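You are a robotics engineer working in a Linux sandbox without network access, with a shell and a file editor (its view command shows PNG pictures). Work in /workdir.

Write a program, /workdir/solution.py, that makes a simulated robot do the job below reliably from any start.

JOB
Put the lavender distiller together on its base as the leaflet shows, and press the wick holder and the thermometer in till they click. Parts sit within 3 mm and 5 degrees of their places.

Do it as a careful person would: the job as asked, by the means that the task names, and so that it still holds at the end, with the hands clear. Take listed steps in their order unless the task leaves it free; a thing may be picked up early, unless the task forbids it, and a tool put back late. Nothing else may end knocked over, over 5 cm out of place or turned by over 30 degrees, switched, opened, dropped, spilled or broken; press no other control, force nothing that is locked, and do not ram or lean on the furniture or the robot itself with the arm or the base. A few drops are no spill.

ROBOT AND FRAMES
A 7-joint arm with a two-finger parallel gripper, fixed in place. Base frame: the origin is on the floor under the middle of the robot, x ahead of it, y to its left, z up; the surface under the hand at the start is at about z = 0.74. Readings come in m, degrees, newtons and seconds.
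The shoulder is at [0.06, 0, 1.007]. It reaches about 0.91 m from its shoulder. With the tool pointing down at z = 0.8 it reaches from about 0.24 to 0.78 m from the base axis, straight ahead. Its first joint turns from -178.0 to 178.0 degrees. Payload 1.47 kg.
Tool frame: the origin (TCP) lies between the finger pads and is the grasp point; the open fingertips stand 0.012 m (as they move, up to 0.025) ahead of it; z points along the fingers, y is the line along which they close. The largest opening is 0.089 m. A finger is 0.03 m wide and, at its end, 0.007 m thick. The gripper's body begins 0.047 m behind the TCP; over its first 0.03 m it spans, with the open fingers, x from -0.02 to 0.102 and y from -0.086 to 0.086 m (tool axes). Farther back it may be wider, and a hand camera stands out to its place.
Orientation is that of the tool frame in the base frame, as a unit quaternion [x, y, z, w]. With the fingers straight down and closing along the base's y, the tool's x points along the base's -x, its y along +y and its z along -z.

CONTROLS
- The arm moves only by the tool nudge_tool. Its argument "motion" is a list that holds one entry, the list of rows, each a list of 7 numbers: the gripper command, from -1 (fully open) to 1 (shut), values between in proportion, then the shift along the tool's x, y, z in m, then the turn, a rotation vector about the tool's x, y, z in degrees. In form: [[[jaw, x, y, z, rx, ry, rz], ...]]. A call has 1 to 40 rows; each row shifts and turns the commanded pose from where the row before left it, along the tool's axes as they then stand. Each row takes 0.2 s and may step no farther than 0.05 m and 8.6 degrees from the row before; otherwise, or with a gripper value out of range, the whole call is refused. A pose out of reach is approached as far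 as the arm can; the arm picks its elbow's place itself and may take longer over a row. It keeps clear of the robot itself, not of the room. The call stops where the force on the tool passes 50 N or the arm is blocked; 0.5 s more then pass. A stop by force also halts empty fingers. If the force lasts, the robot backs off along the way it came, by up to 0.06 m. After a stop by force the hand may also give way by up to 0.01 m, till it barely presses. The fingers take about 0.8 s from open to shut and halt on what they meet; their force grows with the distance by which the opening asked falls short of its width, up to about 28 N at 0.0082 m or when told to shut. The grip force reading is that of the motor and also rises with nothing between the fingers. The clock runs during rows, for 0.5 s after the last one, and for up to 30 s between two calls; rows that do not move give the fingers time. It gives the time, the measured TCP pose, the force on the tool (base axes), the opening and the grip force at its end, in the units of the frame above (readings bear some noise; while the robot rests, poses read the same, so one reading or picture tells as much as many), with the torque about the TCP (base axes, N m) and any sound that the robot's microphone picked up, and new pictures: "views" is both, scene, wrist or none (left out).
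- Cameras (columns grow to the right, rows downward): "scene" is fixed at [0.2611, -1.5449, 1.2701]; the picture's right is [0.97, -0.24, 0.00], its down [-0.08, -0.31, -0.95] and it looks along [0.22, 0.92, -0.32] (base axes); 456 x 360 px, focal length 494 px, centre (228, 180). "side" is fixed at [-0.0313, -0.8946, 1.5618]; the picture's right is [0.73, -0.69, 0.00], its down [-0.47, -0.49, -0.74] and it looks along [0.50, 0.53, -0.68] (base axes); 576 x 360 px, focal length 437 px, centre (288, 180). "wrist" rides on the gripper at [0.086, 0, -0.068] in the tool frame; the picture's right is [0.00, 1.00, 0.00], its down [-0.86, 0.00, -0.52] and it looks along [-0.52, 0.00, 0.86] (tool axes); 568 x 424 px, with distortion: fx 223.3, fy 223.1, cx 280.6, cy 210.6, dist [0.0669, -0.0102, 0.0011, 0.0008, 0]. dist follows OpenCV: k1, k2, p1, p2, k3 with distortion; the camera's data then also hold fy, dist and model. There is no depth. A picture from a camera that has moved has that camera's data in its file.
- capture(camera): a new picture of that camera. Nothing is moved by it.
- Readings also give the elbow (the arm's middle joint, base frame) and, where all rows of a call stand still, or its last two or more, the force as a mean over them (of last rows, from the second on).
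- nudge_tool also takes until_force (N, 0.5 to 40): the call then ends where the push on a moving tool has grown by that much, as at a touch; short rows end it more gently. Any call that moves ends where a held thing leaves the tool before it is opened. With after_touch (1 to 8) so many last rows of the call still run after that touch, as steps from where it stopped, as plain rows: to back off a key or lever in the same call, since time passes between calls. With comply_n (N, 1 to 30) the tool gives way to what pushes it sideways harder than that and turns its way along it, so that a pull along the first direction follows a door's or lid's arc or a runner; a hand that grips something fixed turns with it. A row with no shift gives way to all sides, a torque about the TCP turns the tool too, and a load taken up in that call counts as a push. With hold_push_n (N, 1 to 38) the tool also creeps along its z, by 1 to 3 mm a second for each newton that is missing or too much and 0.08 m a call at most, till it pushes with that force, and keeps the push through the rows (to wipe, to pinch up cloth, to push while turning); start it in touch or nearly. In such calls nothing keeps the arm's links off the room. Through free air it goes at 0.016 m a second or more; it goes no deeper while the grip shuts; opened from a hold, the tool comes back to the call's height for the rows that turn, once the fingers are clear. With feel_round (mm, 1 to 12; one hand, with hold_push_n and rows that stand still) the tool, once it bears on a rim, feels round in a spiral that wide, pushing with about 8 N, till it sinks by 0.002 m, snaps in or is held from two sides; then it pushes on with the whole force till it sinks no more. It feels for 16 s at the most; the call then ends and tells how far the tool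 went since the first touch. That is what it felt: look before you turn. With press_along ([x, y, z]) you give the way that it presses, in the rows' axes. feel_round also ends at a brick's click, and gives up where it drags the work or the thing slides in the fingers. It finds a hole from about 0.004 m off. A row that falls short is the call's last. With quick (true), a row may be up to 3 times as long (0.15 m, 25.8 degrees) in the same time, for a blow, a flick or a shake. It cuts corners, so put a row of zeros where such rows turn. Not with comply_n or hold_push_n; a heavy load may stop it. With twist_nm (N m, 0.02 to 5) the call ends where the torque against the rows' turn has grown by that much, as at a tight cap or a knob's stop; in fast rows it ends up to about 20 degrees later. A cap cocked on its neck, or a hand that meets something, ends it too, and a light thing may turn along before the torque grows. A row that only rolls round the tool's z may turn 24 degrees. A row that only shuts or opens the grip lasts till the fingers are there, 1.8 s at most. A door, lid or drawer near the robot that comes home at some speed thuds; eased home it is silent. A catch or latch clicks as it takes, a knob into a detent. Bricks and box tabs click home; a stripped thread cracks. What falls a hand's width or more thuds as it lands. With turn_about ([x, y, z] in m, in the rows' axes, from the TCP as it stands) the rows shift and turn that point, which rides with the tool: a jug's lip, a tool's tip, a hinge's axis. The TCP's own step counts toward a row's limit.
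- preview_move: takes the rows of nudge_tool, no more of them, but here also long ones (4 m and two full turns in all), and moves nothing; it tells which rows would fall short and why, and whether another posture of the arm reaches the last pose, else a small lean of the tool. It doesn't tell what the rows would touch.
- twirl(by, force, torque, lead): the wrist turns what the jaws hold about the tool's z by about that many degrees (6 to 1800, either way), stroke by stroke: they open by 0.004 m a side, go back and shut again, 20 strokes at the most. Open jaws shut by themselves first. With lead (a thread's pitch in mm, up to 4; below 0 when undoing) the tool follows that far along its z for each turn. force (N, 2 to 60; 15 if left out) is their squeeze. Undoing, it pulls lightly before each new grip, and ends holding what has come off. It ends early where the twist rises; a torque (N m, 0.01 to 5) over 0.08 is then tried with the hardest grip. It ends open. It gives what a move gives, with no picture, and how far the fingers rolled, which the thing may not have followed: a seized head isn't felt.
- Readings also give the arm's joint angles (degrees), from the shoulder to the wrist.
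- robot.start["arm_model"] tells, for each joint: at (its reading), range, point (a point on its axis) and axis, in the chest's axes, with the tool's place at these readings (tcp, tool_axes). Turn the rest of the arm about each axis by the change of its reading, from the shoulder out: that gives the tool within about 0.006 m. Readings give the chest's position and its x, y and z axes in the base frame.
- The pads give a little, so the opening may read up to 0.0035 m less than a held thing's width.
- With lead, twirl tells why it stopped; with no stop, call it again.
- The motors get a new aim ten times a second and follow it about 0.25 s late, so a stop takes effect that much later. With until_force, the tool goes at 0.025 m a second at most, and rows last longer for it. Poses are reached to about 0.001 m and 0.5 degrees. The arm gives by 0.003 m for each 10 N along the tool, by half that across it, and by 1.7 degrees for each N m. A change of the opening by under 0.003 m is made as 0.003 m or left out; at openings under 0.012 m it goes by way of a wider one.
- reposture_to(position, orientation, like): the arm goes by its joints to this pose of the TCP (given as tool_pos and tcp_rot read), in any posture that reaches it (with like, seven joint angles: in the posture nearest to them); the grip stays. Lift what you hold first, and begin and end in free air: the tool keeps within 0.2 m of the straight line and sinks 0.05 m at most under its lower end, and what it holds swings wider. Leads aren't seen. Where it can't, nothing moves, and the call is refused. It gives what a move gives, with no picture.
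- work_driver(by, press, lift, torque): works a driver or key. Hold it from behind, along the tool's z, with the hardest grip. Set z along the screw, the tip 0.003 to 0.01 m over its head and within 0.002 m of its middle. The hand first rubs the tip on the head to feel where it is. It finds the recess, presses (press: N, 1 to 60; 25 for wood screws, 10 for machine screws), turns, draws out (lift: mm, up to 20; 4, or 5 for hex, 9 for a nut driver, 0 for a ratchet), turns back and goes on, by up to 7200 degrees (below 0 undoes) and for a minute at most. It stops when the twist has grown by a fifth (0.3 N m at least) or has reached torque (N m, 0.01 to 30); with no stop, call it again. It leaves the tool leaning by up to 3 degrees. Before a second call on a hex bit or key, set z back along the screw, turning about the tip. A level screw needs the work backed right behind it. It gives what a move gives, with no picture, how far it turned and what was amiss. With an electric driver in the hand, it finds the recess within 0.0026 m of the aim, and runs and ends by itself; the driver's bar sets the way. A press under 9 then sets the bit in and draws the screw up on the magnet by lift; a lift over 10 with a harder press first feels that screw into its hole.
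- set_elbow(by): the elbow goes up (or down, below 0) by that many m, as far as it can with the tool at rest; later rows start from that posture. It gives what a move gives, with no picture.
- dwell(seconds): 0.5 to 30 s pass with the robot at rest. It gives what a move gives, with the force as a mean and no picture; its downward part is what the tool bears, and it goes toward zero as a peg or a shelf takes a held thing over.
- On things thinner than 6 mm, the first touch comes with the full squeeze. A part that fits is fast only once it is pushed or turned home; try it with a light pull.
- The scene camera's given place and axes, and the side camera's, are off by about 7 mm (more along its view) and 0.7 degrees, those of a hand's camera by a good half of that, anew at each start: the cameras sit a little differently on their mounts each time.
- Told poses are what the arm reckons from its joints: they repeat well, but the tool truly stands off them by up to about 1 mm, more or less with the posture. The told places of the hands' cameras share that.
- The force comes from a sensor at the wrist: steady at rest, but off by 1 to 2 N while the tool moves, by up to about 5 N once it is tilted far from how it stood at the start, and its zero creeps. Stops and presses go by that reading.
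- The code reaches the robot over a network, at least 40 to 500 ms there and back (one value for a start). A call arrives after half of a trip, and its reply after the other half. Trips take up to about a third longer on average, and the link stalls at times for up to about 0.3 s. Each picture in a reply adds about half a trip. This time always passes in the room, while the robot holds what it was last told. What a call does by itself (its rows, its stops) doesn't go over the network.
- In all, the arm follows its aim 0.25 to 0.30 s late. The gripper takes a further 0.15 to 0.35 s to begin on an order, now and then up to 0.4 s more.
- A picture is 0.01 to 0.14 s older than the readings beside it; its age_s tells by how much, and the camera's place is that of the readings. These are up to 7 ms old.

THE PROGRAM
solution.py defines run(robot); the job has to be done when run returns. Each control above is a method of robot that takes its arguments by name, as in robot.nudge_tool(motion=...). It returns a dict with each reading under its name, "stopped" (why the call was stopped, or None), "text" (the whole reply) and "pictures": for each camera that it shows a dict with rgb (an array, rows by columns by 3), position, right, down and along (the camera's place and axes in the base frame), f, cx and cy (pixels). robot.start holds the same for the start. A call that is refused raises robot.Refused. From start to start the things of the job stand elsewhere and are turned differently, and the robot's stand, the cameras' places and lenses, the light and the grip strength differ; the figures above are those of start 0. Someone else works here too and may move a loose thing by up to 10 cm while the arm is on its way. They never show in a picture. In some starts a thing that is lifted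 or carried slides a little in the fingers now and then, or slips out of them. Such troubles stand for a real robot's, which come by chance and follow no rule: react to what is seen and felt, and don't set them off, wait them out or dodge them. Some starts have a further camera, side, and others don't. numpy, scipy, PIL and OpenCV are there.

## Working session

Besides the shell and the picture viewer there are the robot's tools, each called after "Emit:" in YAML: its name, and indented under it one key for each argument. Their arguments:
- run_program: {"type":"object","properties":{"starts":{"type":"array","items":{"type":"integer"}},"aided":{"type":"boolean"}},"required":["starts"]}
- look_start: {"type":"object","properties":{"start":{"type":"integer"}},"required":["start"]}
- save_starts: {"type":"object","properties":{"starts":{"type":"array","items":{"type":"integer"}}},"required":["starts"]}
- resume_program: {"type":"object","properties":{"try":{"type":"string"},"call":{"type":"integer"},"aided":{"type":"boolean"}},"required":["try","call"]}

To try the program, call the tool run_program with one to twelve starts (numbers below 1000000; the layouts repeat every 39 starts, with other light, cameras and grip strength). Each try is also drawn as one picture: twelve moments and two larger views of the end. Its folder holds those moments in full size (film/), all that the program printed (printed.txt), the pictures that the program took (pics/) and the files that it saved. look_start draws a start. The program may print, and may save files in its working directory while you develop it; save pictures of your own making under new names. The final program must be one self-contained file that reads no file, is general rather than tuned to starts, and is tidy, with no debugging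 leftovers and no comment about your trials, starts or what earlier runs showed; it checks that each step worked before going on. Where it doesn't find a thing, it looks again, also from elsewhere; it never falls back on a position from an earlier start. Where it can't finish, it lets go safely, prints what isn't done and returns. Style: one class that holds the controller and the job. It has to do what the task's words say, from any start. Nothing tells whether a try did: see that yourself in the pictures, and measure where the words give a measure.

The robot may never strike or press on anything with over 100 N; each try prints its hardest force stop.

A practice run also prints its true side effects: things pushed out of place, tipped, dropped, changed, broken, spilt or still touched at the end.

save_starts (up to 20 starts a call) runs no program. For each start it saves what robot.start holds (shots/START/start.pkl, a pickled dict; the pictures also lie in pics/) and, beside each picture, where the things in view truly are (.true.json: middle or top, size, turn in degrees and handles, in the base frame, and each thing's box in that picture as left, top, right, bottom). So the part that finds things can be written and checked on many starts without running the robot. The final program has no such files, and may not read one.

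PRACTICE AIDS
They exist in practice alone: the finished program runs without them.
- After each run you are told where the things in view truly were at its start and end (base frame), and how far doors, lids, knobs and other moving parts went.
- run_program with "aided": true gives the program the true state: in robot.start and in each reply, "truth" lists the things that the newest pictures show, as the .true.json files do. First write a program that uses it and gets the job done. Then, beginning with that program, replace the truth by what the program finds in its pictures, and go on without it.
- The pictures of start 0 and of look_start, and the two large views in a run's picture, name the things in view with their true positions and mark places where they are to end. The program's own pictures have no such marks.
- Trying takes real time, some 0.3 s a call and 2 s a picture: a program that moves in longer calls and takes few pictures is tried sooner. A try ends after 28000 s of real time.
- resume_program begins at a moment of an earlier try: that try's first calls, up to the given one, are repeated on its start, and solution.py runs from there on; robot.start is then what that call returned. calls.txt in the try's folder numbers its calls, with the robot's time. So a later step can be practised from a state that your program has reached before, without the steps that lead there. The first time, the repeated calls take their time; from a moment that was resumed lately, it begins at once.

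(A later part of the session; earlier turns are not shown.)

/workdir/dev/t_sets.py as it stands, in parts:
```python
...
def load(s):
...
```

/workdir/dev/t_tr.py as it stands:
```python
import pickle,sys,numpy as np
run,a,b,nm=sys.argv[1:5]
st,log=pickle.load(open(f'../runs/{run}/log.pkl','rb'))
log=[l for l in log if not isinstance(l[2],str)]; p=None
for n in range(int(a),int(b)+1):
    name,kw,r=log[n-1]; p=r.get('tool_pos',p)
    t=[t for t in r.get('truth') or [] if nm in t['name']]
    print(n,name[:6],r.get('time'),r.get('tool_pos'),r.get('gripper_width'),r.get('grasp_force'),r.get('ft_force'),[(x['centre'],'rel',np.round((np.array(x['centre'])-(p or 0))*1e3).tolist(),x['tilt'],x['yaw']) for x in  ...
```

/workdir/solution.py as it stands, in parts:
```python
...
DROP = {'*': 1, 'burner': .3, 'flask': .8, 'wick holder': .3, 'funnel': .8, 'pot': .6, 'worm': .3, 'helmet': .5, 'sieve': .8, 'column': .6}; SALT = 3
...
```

```bash
cd /workdir; cat > dev/n.sh <<'E'
#!/bin/bash
grep -E "^##|found|plan|gone| place " /workdir/runs/$1/notes.txt | grep -v "slipped" | sed -E 's/ cost [0-9.]+//; s/\[[ 0-9.-]{25,}\]$//; s/vs truth/vs/; s/ +/ /g' | cut -c1-115 | uniq
E
chmod +x dev/n.sh; echo S14; dev/n.sh 019_start14 | head -36; echo S11; dev/n.sh 019_start11 | awk '/plan stand/{p=1} p' | head -16; echo S13; dev/n.sh 019_start13 | awk '/plan stand/{p=1} p' | head -24;  echo S15; dev/n.sh 019_start15 | awk '/plan stand/{p=1} p' | head -10
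```

```text
S14
35 plan burner True lean 0 
54 plan flask True lean 8 
## DROP flask n 66 h 155 speed 0.035 at [ 371. -172.1] base dist 152
76 found flask 4251 e 2.2 q 0.64 at [ 505.7 -103.6] tilt 89 vs [20.9 9.6 -0.4] tilt 89
91 plan burner False lean 0 
109 plan flask False lean 0 
136 plan burner True lean 0 
## the base is not where it was
182 found base 75159 e 2.3 q 0.25 at [456.1 526.7] tilt 0 vs [ -8. 18. -18.8] tilt 22
192 plan worm False lean 1 
## the worm is not where it was
205 plan burner True lean 0 
## the base is not where it was
240 found base 61007 e 3.0 q 0.36 at [471.3 495.8] tilt 0 vs [ 7.2 -12.8 -18.7] tilt 22
249 plan helmet False lean 0 
252 gone helmet -1.3762553068102241
## the helmet moved
261 plan burner True lean 0 
## the base is not where it was
295 found base 60020 e 2.9 q 0.36 at [471.2 497.4] tilt 0 vs [ 6.9 -11.2 -19.5] tilt 22
304 plan burner True lean 0 
322 found worm 12160 e 3.2 q 0.74 at [ 308.7 -124.1] tilt 0 vs [ 0.7 -0.2 0. ] tilt 0
322 found burner 9764 e 3.3 q 0.76 at [372. 65.2] tilt 0 vs [-0. -0.7 -0.1] tilt 0
339 found helmet 22719 e 2.0 q 0.53 at [493.9 364.3] tilt 0 vs [ 0.9 -0.7 -0. ] tilt 0
## LOST the flask is nowhere to be seen
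368 plan helmet False lean 0 
372 gone helmet -1.3674975112534626
## the helmet moved
381 plan wick holder False lean 0 
## DROP wick holder n 393 h 131 speed 0.02 at [600.3 55.9] base dist 460
403 found wick holder 1162 e 1.8 q 0.49 at [522.9 160.3] tilt 0 vs [ 1.9 -1.7 2.4] tilt 58
411 plan wick holder False lean 9 
430 plan wick holder True lean 25 
## table ok wick holder
459 plan funnel True lean 0 
## DROP funnel n 469 h 130 speed 0 at [ 656.7 -191.2] base dist 713
S11
393 plan stand True lean 23 
## DROP stand n 404 h 130 speed 0.02 at [637.7 284.8] base dist 54
423 place stand q 0.19 e -2.2 [-0.3 0.9 -0.3] [ 0.5 -0.1 -0.1]
## LOST the stand is nowhere to be seen -> table mode
482 found funnel 1518 e 1.8 q 0.48 at [682.1 377.8] tilt 62 vs [-15.6 0.9 -0.1] tilt 63
## the funnel was knocked off
482 plan sieve True lean 15 
## DROP sieve n 493 h 130 speed 0 at [231.5 396.9] base dist 383
502 found sieve 6916 e 2.3 q 0.87 at [227.2 402.3] tilt 0 vs [0.2 0.3 0.1] tilt 0
509 plan sieve True lean 15 
## table ok sieve
528 plan bucket True lean 31 
## DROP bucket n 540 h 131 speed 0 at [866.5 30.7] base dist 396
550 found bucket 54871 e 3.0 q 0.65 at [877.7 34.8] tilt 0 vs [-0.4 -0.3 0.1] tilt 0
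560 plan bucket True lean 32 
## table ok bucket
S13
248 plan stand True lean 8 
## DROP stand n 262 h 130 speed 0 at [ 592.6 -122.4] base dist 37
273 found stand 17958 e 1.9 q 0.44 at [534.6 16.3] tilt 178 vs [ 0.9 -3.5 -10.9] tilt 168
289 plan stand False lean 42 
## the fingers came down on the stand
307 plan stand False lean 41 
328 plan stand True lean 39 
## the fingers missed the stand
352 plan stand True lean 44 
## the fingers missed the stand
372 plan stand True lean 36 
## the fingers missed the stand
392 plan stand True lean 45 
## LOST DBG ABORT the fingers missed the stand -> table mode
402 plan sieve True lean 15 
## DROP sieve n 414 h 130 speed 0 at [465.1 58.9] base dist 248
424 found sieve 7350 e 2.5 q 0.89 at [459.5 59.4] tilt 0 vs [ 0.5 -1.5 -0.1] tilt 0
441 plan sieve True lean 16 
## table ok sieve
460 plan bucket True lean 0 
## DROP bucket n 471 h 130 speed 0 at [ 478.3 -363.3] base dist 231
481 found bucket 53141 e 2.9 q 0.75 at [ 471.9 -385.2] tilt 0 vs [-0.1 -1.4 0.5] tilt 0
497 plan bucket True lean 0 
## table ok bucket
S15
290 plan stand True lean 15 
## DROP stand n 303 h 327 speed 0.02 at [ 509.9 -438.3] base dist 350
## LOST the stand is nowhere to be seen -> table mode
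351 plan sieve True lean 16 
## DROP sieve n 363 h 129 speed 0 at [398.5 289.2] base dist 515
372 found sieve 6845 e 2.4 q 0.89 at [400.1 291.7] tilt 0 vs [-0.9 0.7 -0. ] tilt 0
379 plan sieve True lean 15 
## table ok sieve
398 plan bucket True lean 0 
## DROP bucket n 410 h 130 speed 0 at [ 450.5 -383.8] base dist 343
```

View /workdir/runs/019_start14/film.png

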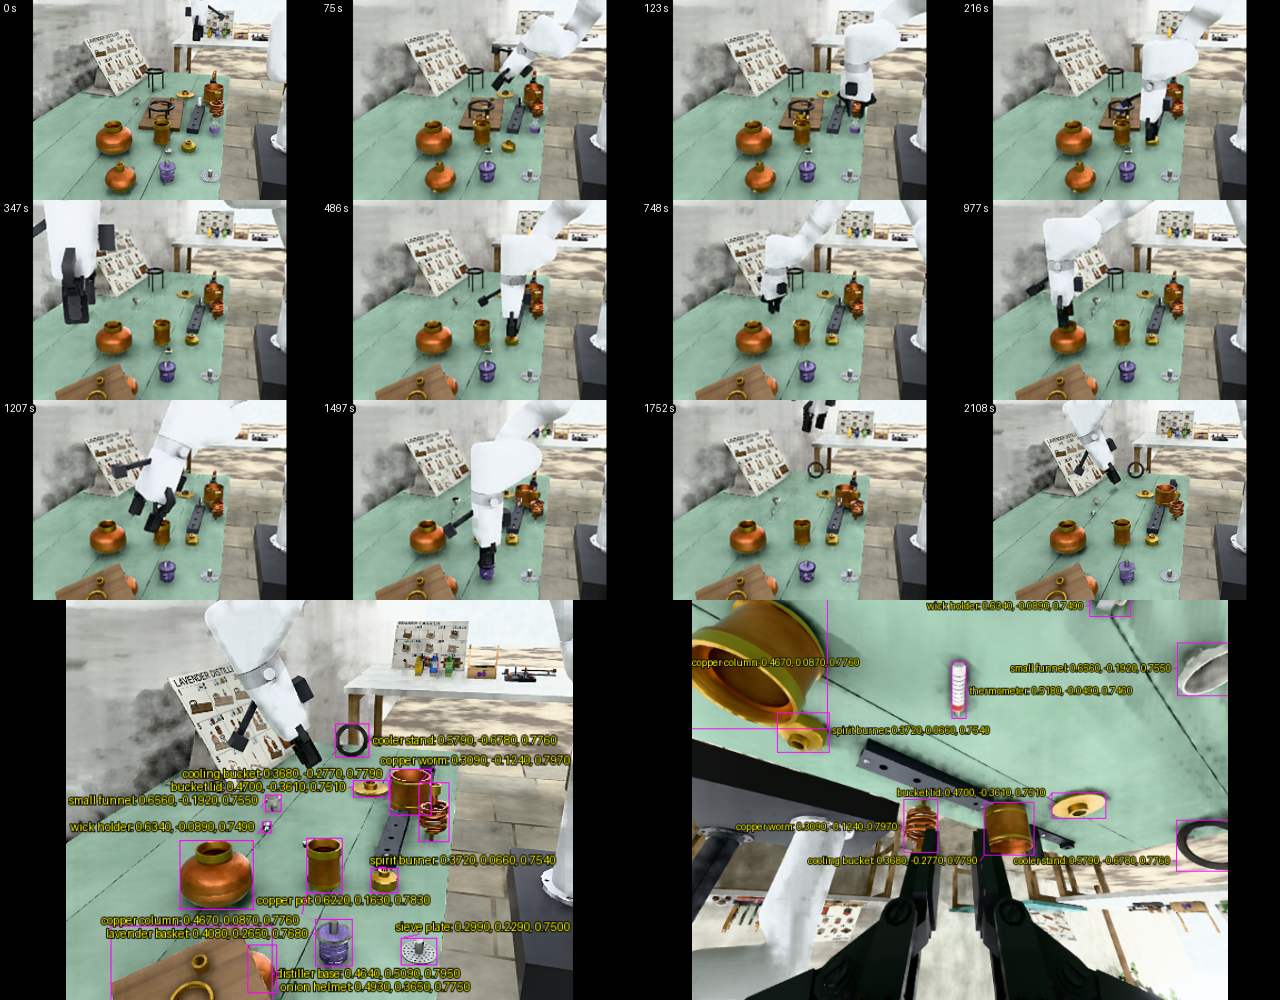

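```bash
cd /workdir; sed -n '113,126p' runs/019_start14/trace.txt | cut -c1-150; for r in runs/01[4-9]_*; do a=$(grep -c "slipped out" $r/notes.txt); b=$(grep -c "^## DROP" $r/notes.txt); w=$(grep -c " width " $r/notes.txt); m=$(grep -c "moved$\|not where it was" $r/notes.txt); echo -n "$(basename $r) lifts $w real $((a-b)); "; done; echo; grep -h "held thing left" runs/01[2-9]_*/trace.txt | grep -v "w=0.0[3-9]" | cut -c1-100
```

```text
113 nudge_tool t=230.4 real=2.3 p=[0.522, -0.0957, 0.8224] w=0.0493 F=[0.4, 0.0, -0.1] q=[-11.5, 12.9, -0.1, 126.9, -0.3, 40.5, -40.3] 6  
114 capture t=0.0 real=0.9 p=None w=None F=None q=None   
115 nudge_tool t=234.1 real=1.9 p=[0.5228, -0.0954, 0.7875] w=0.0493 F=[0.2, 0.0, 0.2] q=[-11.6, 17.2, -0.1, 128.1, 0.1, 34.5, -40.2] 3.5  
116 nudge_tool t=235.8 real=1.5 p=[0.5228, -0.0954, 0.7875] w=0.0353 F=[0.2, 0.0, 0.4] q=[-11.6, 17.2, -0.1, 128.1, 0.1, 34.5, -40.2]   
117 nudge_tool t=238.3 real=2.6 p=[0.5222, -0.0957, 0.9006] w=0.0353 F=[0.4, -0.1, -8.8] q=[-11.7, 4.5, -0.2, 123.2, 0.5, 51.9, -40.6]   
118 capture t=0.0 real=0.8 p=None w=None F=None q=None   
119 reposture_to t=240.3 real=1.9 p=[0.5766, 0.185, 0.9079] w=0.0353 F=[1.3, -0.3, -7.0] q=[19.6, 18.0, 0.0, 103.8, 0.2, 58.1, -24.1]   
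120 reposture_to t=241.7 real=1.5 p=[0.4449, 0.4774, 0.9014] w=0.0353 F=[1.1, -0.5, -7.7] q=[50.0, 31.2, 1.4, 85.1, -0.6, 63.9, -7.6]   
121 capture t=0.0 real=0.8 p=None w=None F=None q=None   
122 nudge_tool t=245.3 real=3.8 p=[0.4448, 0.4778, 0.8522] w=0.0353 F=[0.2, -0.6, -5.8] q=[49.8, 34.5, 1.7, 88.2, -1.0, 57.9, -7.1] 5 stopped in row 5
123 nudge_tool t=246.5 real=1.6 p=[0.4441, 0.4794, 0.8541] w=0.0423 F=[-0.6, 2.5, 1.1] q=[50.0, 34.1, 1.6, 88.6, -1.2, 57.2, -6.8]   
124 nudge_tool t=247.5 real=0.9 p=[0.4441, 0.4787, 0.8526] w=0.0423 F=[-0.8, 2.3, 0.8] q=[50.0, 34.2, 1.6, 88.7, -1.2, 57.2, -6.8]   
125 capture t=0.0 real=0.8 p=None w=None F=None q=None   
126 nudge_tool t=249.9 real=2.1 p=[0.4452, 0.478, 0.8934] w=0.042 F=[0.2, -0.2, -0.2] q=[49.8, 31.6, 1.9, 85.8, -1.3, 62.6, -7.0]   
014_start22 lifts 20 real 1; 014_start7 lifts 21 real 0; 015_start12 lifts 18 real 0; 015_start22 lifts 20 real 1; 015_start24 lifts 2 real 0; 015_start38 lifts 7 real 0; 016_start19 lifts 19 real 1; 016_start24 lifts 17 real 0; 016_start26 lifts 6 real 1; 016_start35 lifts 18 real 0; 016_start38 lifts 17 real 0; 016_start61 lifts 18 real 0; 017_start2 lifts 31 real 3; 017_start5 lifts 24 real 0; 018_start10 lifts 29 real 2; 018_start3 lifts 25 real 0; 018_start6 lifts 9 real 0; 018_start9 lifts 27 real 0; 019_start11 lifts 31 real 2; 019_start13 lifts 28 real 0; 019_start14 lifts 30 real 1; 019_start15 lifts 24 real 0; 
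833 nudge_tool t=1591.9 real=1.5 p=[0.3686, 0.4754, 0.8739] w=0.0 F=[-0.6, 0.4, 0.1] q=[55.5, 22.8, 
480 reposture_to t=893.6 real=1.3 p=[0.5193, -0.3376, 1.0273] w=0.0 F=[0.5, -0.1, -0.1] q=[-33.9, 15
70 nudge_tool t=151.6 real=2.1 p=[0.3238, -0.2758, 0.8061] w=0.0 F=[0.0, -0.3, 0.1] q=[-43.6, 0.6, -
298 reposture_to t=575.8 real=1.1 p=[0.5095, 0.376, 0.9707] w=0.0236 F=[3.2, -3.9, -1.0] q=[41.3, 22
165 nudge_tool t=349.6 real=2.6 p=[0.3342, 0.547, 0.9048] w=0.0 F=[-0.2, -0.4, 0.4] q=[61.7, 30.5, 2
81 reposture_to t=157.6 real=0.9 p=[0.3886, 0.5062, 0.899] w=0.0238 F=[0.0, 0.0, 0.5] q=[52.9, 24.2,
377 nudge_tool t=681.7 real=1.6 p=[0.641, -0.2355, 0.9342] w=0.0 F=[-0.2, 0.3, 0.5] q=[-20.8, 32.7, 
715 nudge_tool t=1290.1 real=5.2 p=[0.459, 0.2028, 0.8931] w=0.0 F=[0.0, 0.4, 0.0] q=[25.8, 1.8, 1.2
513 nudge_tool t=1021.4 real=2.1 p=[0.398, 0.1818, 0.9845] w=0.0 F=[-1.3, -0.2, 0.0] q=[27.9, -17.4,
674 nudge_tool t=1340.0 real=3.3 p=[0.5863, -0.4413, 0.9065] w=0.0 F=[-1.4, -0.5, 0.1] q=[-40.0, 50.
283 reposture_to t=660.2 real=1.6 p=[0.3097, 0.4726, 0.8982] w=0.0 F=[3.0, -2.3, 1.4] q=[58.2, 19.1,
677 nudge_tool t=1501.4 real=2.2 p=[0.8289, -0.0568, 0.9091] w=0.0 F=[0.6, -0.7, 0.4] q=[-5.4, 50.0,
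314 nudge_tool t=568.0 real=2.7 p=[0.3726, 0.0659, 0.9111] w=0.0 F=[0.0, -0.2, 0.7] q=[11.8, -25.6, 
```

```bash
cd /workdir; awk '$1>=328 && $1<=340' runs/019_start13/notes.txt | cut -c1-170; sed -n '334,340p' runs/019_start13/trace.txt | cut -c1-150; cd dev; python3 t_tr.py 019_start11 410 410 "cooler stand"; python3 t_tr.py 019_start15 330 330 "cooler stand"; python3 - <<'E'
import pickle,cv2,numpy as np
ims=[]
for run,ns in (('019_start11',(405,423)),('019_start15',(304,350)),('019_start13',(263,274))):
    st,log=pickle.load(open(f'../runs/{run}/log.pkl','rb')); log=[l for l in log if not isinstance(l[2],str)]
    c=[]
    for n in range(*ns):
        l=log[n-1]
        if l[0]=='capture':
            t=[t for t in l[2].get('truth') or [] if 'stand' in t['name']]
            if t and 'box' in t[0]:
                b=t[0]['box']; c.append(((b[2]-b[0])*(b[3]-b[1]),n,b,t[0]['tilt']))
    for _,n,b,tilt in sorted(c,reverse=True)[:3]:
        im=log[n-1][2]['pictures']['wrist']['rgb'][...,::-1]; x=int(np.clip((b[0]+b[2])/2-110,0,348)); y=int(np.clip((b[1]+b[3])/2-110,0,204))
        im=cv2.resize(im[y:y+220,x:x+220],(330,330)); cv2.putText(im,f'{run[4:]}:{n} t{tilt}',(4,14),0,.5,(0,0,255)); ims.append(im)
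ims+=[ims[0]*0]*(-len(ims)%3)
cv2.imwrite('/tmp/o.png',np.vstack([np.hstack(ims[i:i+3]) for i in range(0,len(ims),3)]))
E
```

```text
328 refine stand moved [ 0.9  0.2 -5.2] [-5.2 -3.   0.6] q 0.33 e 0.5 vs truth [  8.  -15.2   1.6]
328 plan stand True cost 1.1 lean 39 [  19.   19.    0.  101.   40.   74. -118.]
335 refine stand moved [-2.4  3.7  3.4] [2.8 1.7 1.1] q 0.58 e 0.9 vs truth [  6.9 -11.7   2. ]
337 refine stand moved [-0.8  0.9  1.4] [1.  0.6 0.1] q 0.45 e 0.8 vs truth [  6.3 -11.    2.4]
339 width stand 13.7 of 18.5
334 reposture_to t=690.4 real=1.0 p=[0.505, 0.3016, 0.9479] w=0.0326 F=[-0.3, 1.1, 1.5] q=[15.8, 18.8, 3.9, 101.7, 39.1, 72.8, -117.5]   
335 capture t=0.0 real=1.9 p=None w=None F=None q=None   
336 nudge_tool t=695.9 real=3.6 p=[0.5202, 0.2814, 0.8726] w=0.0326 F=[-0.3, 1.1, 1.6] q=[14.8, 27.8, 1.5, 101.3, 42.7, 70.7, -127.3] 6  
337 capture t=0.0 real=1.1 p=None w=None F=None q=None   
338 nudge_tool t=702.7 real=5.7 p=[0.5057, 0.3051, 0.7985] w=0.0326 F=[-0.3, 1.2, 1.5] q=[15.9, 34.7, 4.1, 103.8, 46.3, 62.2, -132.3] 3.5  
339 nudge_tool t=705.1 real=3.5 p=[0.5057, 0.305, 0.7986] w=0.0137 F=[-0.3, 1.1, 1.6] q=[15.9, 34.7, 4.1, 103.8, 46.2, 62.2, -132.1]   
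340 nudge_tool t=706.5 real=2.1 p=[0.5066, 0.3045, 0.7996] w=0.0318 F=[-0.3, 1.7, 1.5] q=[15.6, 34.7, 4.2, 103.8, 46.5, 62.3, -132.6]   
410 repost 931.5 [0.632, 0.332, 0.9456] 0.0888 0.0 [0.0, -0.2, 0.1] [([0.627, 0.295, 0.831], 'rel', [-5.0, -37.0, -115.0], 147, -58.0)]  
330 repost 642.8 [0.3458, -0.4958, 1.0651] 0.0887 0.0 [-0.7, -0.5, -0.2] [([0.713, -0.238, 0.792], 'rel', [367.0, 258.0, -273.0], 96, -178.0)]  Traceback (most recent call last):
  File "<stdin>", line 15, in <module>
IndexError: list index out of range
```

View /tmp/o.png

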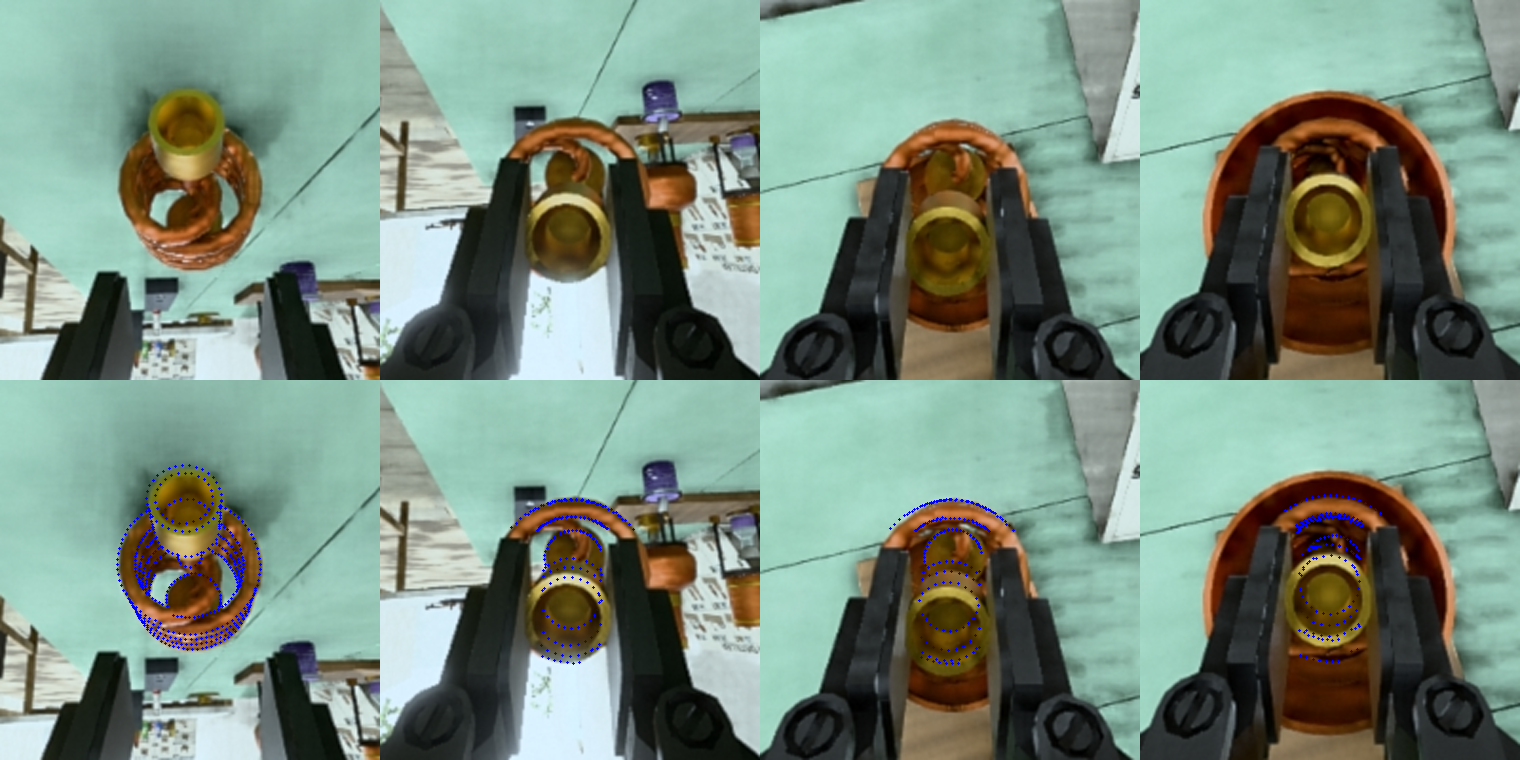

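```bash
cd /workdir/dev; wc -l p1_geo.py p2_job.py p3_arm.py p4_see.py p5_find.py p6_do.py; cat build.sh
```

```text
  440 p1_geo.py
  229 p2_job.py
  276 p3_arm.py
  192 p4_see.py
  233 p5_find.py
  360 p6_do.py
 1730 total
#!/bin/bash
# build.sh [dbg [DROP-dict [SALT]] | final]
cd /workdir/dev
case $1 in
 dbg) D=${2:-'{}'}; cat p1_geo.py p2_job.py p3_arm.py p4_see.py p5_find.py p6_do.py t_truth.py dbg.py | sed "s/^DROP = {}; SALT = 0/DROP = $D; SALT = ${3:-0}/" > ../solution.py;;
 *) cat p1_geo.py p2_job.py p3_arm.py p4_see.py p5_find.py p6_do.py | grep -v '^ *self\.note(' > ../solution.py;;
esac
python3 -m py_compile ../solution.py && wc -l ../solution.py
```

```bash
cd /workdir/dev; cat p6_do.py
```

```text
    # ------------------------------------------------------------ taking and leaving parts

    def headroom(self, name, tool):
        """How far a tool pose has to be raised for the fingers to be clear over a part."""
        return apply(self.at[name], cloud(name))[:, 2].max() + 0.008 - apply(tool, self.carried())[:, 2].min()

    def sight(self, name, move, views):
        """Adds a look at a part that is to be taken to some views, and gives the tool's pose in the part's frame."""
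        views.append(self.look())
        self.watch(views[-1])
        if name in TINY and len(views) > 1:
            self.identify(name, views)
        if not self.refine(name, views[-1:], 1 if len(views) > 1 else 3):
            self.lose(name, self.at[name][:3, 3])
            raise Trouble(f'the {name} is not where it was')
        planned = move.source @ move.hold
        hold = min(move.grasp.tools, key=lambda T: norm((self.at[name] @ T - planned)[:3, :3]))
        error = (self.at[name] @ hold - planned)[:3]
        if norm(error[:, 3]) > 0.006 or norm(error[:, :3]) > 0.3:
            raise Trouble(f'the {name} stands otherwise than it seemed')
        return hold

    def give_up(self, name, move, reason, entry=None):
        """Backs out of a grip that failed, and keeps it from being tried again soon."""
        self.failed.append(move.source @ move.hold)
        self.examined.discard(name)
        if entry is not None:
            self.glide((raised(entry, max((self.aim - entry)[2, 3], 0)), 0.006))
        raise Trouble(reason)

    def pick(self, name, move):
        """Takes a part and lifts it clear."""
        self.update_maps()
        self.rise()
        self.set_fingers(move.opening)
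        self.travel(move.perch, move.posture)
        views = []
        hold = self.sight(name, move, views)
        entry = gate(name, self.at[name], self.at[name] @ hold, self.opening)
        over = self.headroom(name, entry)
        level = raised(entry, max((self.aim - entry)[2, 3], over))
        if not self.glide((level, 0.02), (raised(entry, over), 0.02), until_force=6):
            self.give_up(name, move, f'the hand met something on its way to the {name}')
        hold = self.sight(name, move, views)
        target = self.at[name] @ hold
        entry = gate(name, self.at[name], target, self.opening)
        above = raised(entry, self.headroom(name, entry))
        self.glide((above, 0.02), (raised(entry, 0.003), 0.003), (target, 0.002), until_force=3.5)
        if norm((self.tool - target)[:3, 3]) > 0.003:
            self.give_up(name, move, f'the fingers came down on the {name}', entry)
        self.set_fingers(0)
        self.note('width', name, self.state['gripper_width'], move.grasp.width)
        if not -0.0045 < self.state['gripper_width'] - move.grasp.width < 0.002:
            self.set_fingers(move.opening)
            self.give_up(name, move, f'the fingers missed the {name}', entry)
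        self.origin = self.at.pop(name)
        self.done.pop(name, None)
        error = inv(self.tool) @ self.origin @ hold
        self.load, self.grasp = name, move.grasp
        self.held = pose(error[:3, 3] * [1, 0, 1]) @ turn('y', np.degrees(error[0, 2])) @ inv(hold)
        self.update_maps()
        self.rise()
        if self.check_load(self.look()) > max(0.003, self.grasp.depth - 0.005):
            raise Trouble(f'the {name} is about to slide out of the fingers')

    def berth(self, targets):
        """The easiest of the poses targets, or of their like, to take the load to, and the pose and posture above it."""
        name = self.load
        goals = (targets[:, None] @ SPINS[::24 // SYMMETRY.get(name, 24)]).reshape(-1, 4, 4)
        for margin in (0.0003, -0.003, -0.008) if len(goals) else ():
            costs, perches, postures = self.stance(name, goals @ inv(self.held), self.grasp.width, LEAVING,
                                                   apply(self.held, cloud(name, 0.008)), margin)
            k = (costs + np.abs(postures - self.posture).max(1) / 400).argmin()
            if costs[k] < np.inf:
                return goals[k], perches[k], postures[k]
        raise Trouble(f'the {name} cannot be set down as it is held')

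    def lower(self, target, entry):
        """Lowers the tool to a pose, softly for the last stretch entry. Gives the height at which it was stopped."""
        height = self.aim[2, 3] - target[2, 3]
        legs = (raised(target, height), 0.01), (raised(target, min(height, entry + 0.004)), 0.02)
        return self.sink(target) if self.glide(*legs, until_force=5) else self.tool[2, 3] - target[2, 3]

    def sink(self, target):
        """Goes down to a pose, and farther if need be, until something bears the load. Gives the height over the pose."""
        for depth in (0.004, 0.014):
            legs = (raised(target, self.aim[2, 3] - target[2, 3]), 0.002), (raised(target, -depth), 0.0015)
            if not self.glide(*legs, until_force=3.5):
                self.note('sink', self.load, (self.tool - target)[:3, 3], self.state['ft_force'], self.state['moment'])
                return self.tool[2, 3] - target[2, 3]
        raise Trouble('nothing is there to bear the part')

    def insert(self, name, goal):
        """Lowers the load into its place, feeling round for the opening where it catches."""
        target, step = goal @ inv(self.held), STEPS[name]
        rim, self.heard = step.rims[0], ''
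        height = self.lower(target, step.rims[-1])
        for k, offset in enumerate(FEELING):
            if step.click and height < rim + 0.001:
                self.press((10,))
                height = self.tool[2, 3] - target[2, 3]
            if height < (rim - 0.003 if step.click else min(rim - 0.0018, 0.008) if k > 6 else min(rim / 2, 0.0035)):
                return
            self.glide((raised(self.aim, height - (self.aim - target)[2, 3] + 0.002), 0.005))
            if k % 7 == 0:
                self.check_load(self.look())
                target = goal @ inv(self.held)
            height = self.sink(shifted(target, offset))
        raise Trouble(f'the {name} does not go in')

    def press(self, forces):
        """Pushes down, harder and harder, until a click is heard, and tells whether it was.

        The rows lean the way in which the joints give under the push, so that the tool stays over its spot.
        """
        start, posture = self.aim, self.posture
        (tool,), (points,), (axes,) = self.forward(posture[None])
        levers = np.cross(axes, tool[:3, 3] - points)[:, 2]
        for force in forces:
            if not self.clicked:
                half = 0.005 + 0.0002 * force
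                way = self.forward((posture - np.degrees(levers * half / (levers @ levers)))[None])[0][0] @ inv(tool)
                self.glide((raised(way @ start, -half), 0.0012), until_force=force)
                start = raised(start, (self.tool - start)[2, 3])
                self.note('press', self.load, force, (self.tool - start)[:3, 3], self.heard, self.tool[2, 3], self.state['ft_force'])
                self.glide((start, 0.004))
        return self.clicked

    @property
    def clicked(self):
        return 'snap' in self.heard or 'click' in self.heard

    def press_home(self, name):
        """Presses a part that sits in its opening with the fingertips."""
        click = STEPS[name].click
        slope, face = self.aim[2, 0], apply(self.at[name], UP * click.face)
        edge = np.array([-0.014 * np.sign(slope) * (abs(slope) > 0.05), 0, tip(click.gap)])
        target = shifted(self.aim, face - apply(self.aim, edge))
        over = raised(target, apply(self.at[name], cloud(name))[:, 2].max() - face[2] + 0.008)
        self.opening = click.gap
        self.glide((raised(self.aim, max((over - self.aim)[2, 3], 0)), 0.006))
        self.glide((over, 0.006), until_force=5)
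        if abs(self.sink(target) - 0.003) < 0.0065:
            self.press((26, 35))

    def release(self, goal, play=LEAVING):
        """Opens the fingers and draws them off the part, upward. Gives a view of what they left."""
        name, self.load = self.load, None
        self.at[name] = shifted(goal, (self.tool @ self.held - goal)[:3, 3] * [1, 1, 0])
        self.set_fingers(self.grasp.width + (TAKING if name == 'swan neck' else play))
        away = gate(name, self.at[name], self.aim, self.opening)
        self.glide((away, 0.006), (raised(away, max(self.headroom(name, away), 0)), 0.006))
        self.update_maps()
        return self.look()

    def step_back(self):
        """Takes the hand up and gives a view from there."""
        self.rise()
        return self.look()

    def approach(self, targets):
        """Carries the load over the easiest of the poses targets. Gives that pose and a view from there."""
        goal, perch, posture = self.berth(targets)
        self.travel(perch, posture)
        view = self.look()
        self.check_load(view)
        return goal, view

    def set_down(self, targets):
        """Leaves the load at one of the poses targets, off its place."""
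        name = self.load
        goal, _ = self.approach(targets)
        self.lower(goal @ inv(self.held), 0.012 if name in IN_HOLDER else 0.004)
        views = [self.release(goal, TAKING if name in TOPPLING else LEAVING), self.step_back()]
        if not (self.identify(name, views) if name in SMALL else self.refine(name, views, 2)):
            self.lose(name, goal[:3, 3])

    def put_back(self):
        """Leaves the load where it came from, or else on any free patch, in the way in which it hangs."""
        try:
            self.set_down(self.origin[None])
        except Trouble as trouble:
            if not self.load:
                raise
            print(trouble)
            self.set_down(self.spots(self.load, grounded(self.load, self.tool @ self.held), 12))

    def install(self, name):
        """Leaves the load at its place in the distiller."""
        planned, step = self.goal(name), STEPS[name]
        goal, view = self.approach(planned[None])
        if not (self.refine('base', [view], 0.6) or self.refine('base', [view], 3)):
            self.lose('base', self.at['base'][:3, 3])
            raise Trouble('the base is not where it was')
        for on in {guide[0] for guide in step.guides} - {'base'}:
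            self.refine(on, [view], 0.6)
        goal = self.goal(name) @ inv(planned) @ goal
        self.insert(name, goal)
        if step.click:
            self.press(step.click.pushes)
        views = [self.release(goal)]
        for _ in range(3 if step.click else 0):
            if not self.clicked:
                self.press_home(name)
        views.append(self.step_back())
        self.note('placed', name, goal, *self.fit(name, self.at[name], views, (2, 2, 3, 3, 3, 1), None, (5, 4, 3, 2, 2)))
        if not (self.refine(name, views, 1.5) or self.refine(name, self.circle(goal[:3, 3], 0.24), 3)):
            self.lose(name, goal[:3, 3])
        if name not in self.at or not self.in_place(name):
            raise Trouble(f'the {name} did not stay in its place')
        if step.click and not self.clicked:
            raise Lost(f'the {name} does not click')
        self.done[name] = inv(self.at['base']) @ self.at[name]

    def in_place(self, name):
        """Whether a part stands where it belongs, as far as the pictures can tell."""
        T, goal = self.at[name], self.goal(name)
        off = apply(T - goal, middle(name))
        period = 360 / SYMMETRY.get(name, 360)
        turned = abs((heading(T[:3, 0]) - heading(goal[:3, 0]) + period / 2) % period - period / 2)
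        return norm(off[:2]) < 0.0035 and abs(off[2]) < 0.003 and max(angle(T[:3, 2], goal[:3, 2]), turned) < 5

    def examine(self, name):
        """Looks at a part from three sides, to learn how it rests."""
        self.update_maps()
        if not self.identify(name, self.circle(apply(self.at[name], middle(name)), 0.2)):
            self.lose(name, self.at[name][:3, 3])
            raise Trouble(f'the {name} is not where it seemed to be')
        self.examined.add(name)

    def inspect(self):
        """Looks the distiller over. A part that does not show in its place is sought on the table, to be mounted anew."""
        self.shaken = False
        self.update_maps()
        views, around = self.circle(apply(self.at['base'], UP * 0.08), 0.33), []
        for name in list(self.done):
            T = self.at[name]
            showing = sum(len(self.visible_outline(name, T, view)[0]) for view in views) > 60
            self.note('inspect', name, self.evidence(name, T, views)[1], self.settle(name, T, views, 1.5), showing)
            if showing and self.settle(name, T, views, 1.5)[1] < 0.33:
                around = around or self.sweep(0.4, 0)
                del self.at[name]
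                self.search([name], around, self.ground, 0.35)
                if name in self.at and not self.in_place(name):
                    print(f'the {name} was knocked off')
                    del self.done[name]
                    self.examined.discard(name)
                else:
                    self.at[name] = T

    # ------------------------------------------------------------ the job

    def on_base(self):
        """The loose parts that lie on the base or reach over it."""
        board = SHAPES['base'][0].points[1, :2]
        return [name for name in STEPS if name in self.at and name not in self.done
                and (np.abs(apply(inv(self.at['base']) @ self.at[name], cloud(name))[:, :2]) < board - 0.004).all(1).any()]

    def in_the_way(self, name):
        """The nearest of the parts that keep the hand from a part: a loose one, or else one that bears no other."""
        loose = [other for other in STEPS if other in self.at and other not in (name, *self.done, *IN_HOLDER)]
        bearing = {guide[0] for other in self.done for guide in STEPS[other].guides}
        topmost = [other for other in self.done if other not in bearing and not STEPS[other].click]
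        known = self.at
        try:
            for others in (loose, topmost):
                others.sort(key=lambda other: norm((known[other] - known[name])[:2, 3]) - extent(other))
                for count in range(1, min(len(others), 3) + 1):
                    self.at = {other: T for other, T in known.items() if other not in others[:count]}
                    if self.plan(name):
                        return others[count - 1]
        finally:
            self.at = known
        return None

    def next_move(self, name):
        """The part to move next on the way to mounting the named one, and how."""
        for other in self.on_base():
            move = other != name and self.plan(other, shun=self.at['base'][:3, 3])
            if move:
                return other, move
        part, move = name, self.plan(name)
        if not move:
            part = self.in_the_way(name)
            move = part and self.plan(part, shun=self.at[name][:3, 3])
        if not move:
            self.lose(name, self.at[name][:3, 3])
            raise Trouble(f'the {name} cannot be taken as it seems to lie')
        return part, move

    def advance(self, name):
        """Does the next thing that brings a part toward its place."""
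        if self.load:
            self.put_back()
        if self.missed or name not in self.at:
            self.find(name)
        if self.shaken:
            self.inspect()
            return
        if self.in_place(name) and (self.clicked or not STEPS[name].click):
            self.done[name] = inv(self.at['base']) @ self.at[name]
            return
        if name not in self.examined:
            self.examine(name)
        part, move = self.next_move(name)
        self.note('plan', part, move)
        self.pick(part, move)
        if move.final:
            self.install(part)
        else:
            self.set_down(move.targets)

    def assemble(self):
        """Works on the first part that is not mounted, until none is left."""
        tries = dict.fromkeys(STEPS, 0)
        while self.left():
            name = self.left()[0]
            tries[name] += 1
            if tries[name] > 16:
                raise Lost(f'the {name} could not be mounted')
            try:
                self.advance(name)
                if not self.left():
                    self.inspect()
            except Trouble as trouble:
                print(trouble)

    def left(self):
        return [name for name in STEPS if name not in self.done]

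    def retire(self):
        """Puts down what is still held and takes the hand clear of everything."""
        try:
            if self.load:
                self.put_back()
        except Trouble as trouble:
            print(trouble)
        if self.load:
            goal = self.tool @ self.held
            self.glide((raised(self.aim, TABLE - goal[2, 3] - 0.02), 0.02), until_force=4)
            self.release(self.tool @ self.held)
        self.rise()
        self.glide((raised(self.aim, 0.03), 0.02))

    def run(self):
        try:
            self.survey()
            self.assemble()
        except (Trouble, Lost) as trouble:
            print(trouble)
        try:
            self.retire()
        except Trouble as trouble:
            print(trouble)
        print('Not done: ' + ', '.join(self.left()) if self.left() else 'The distiller is assembled.')


def run(robot):
    Distiller(robot).run()
```

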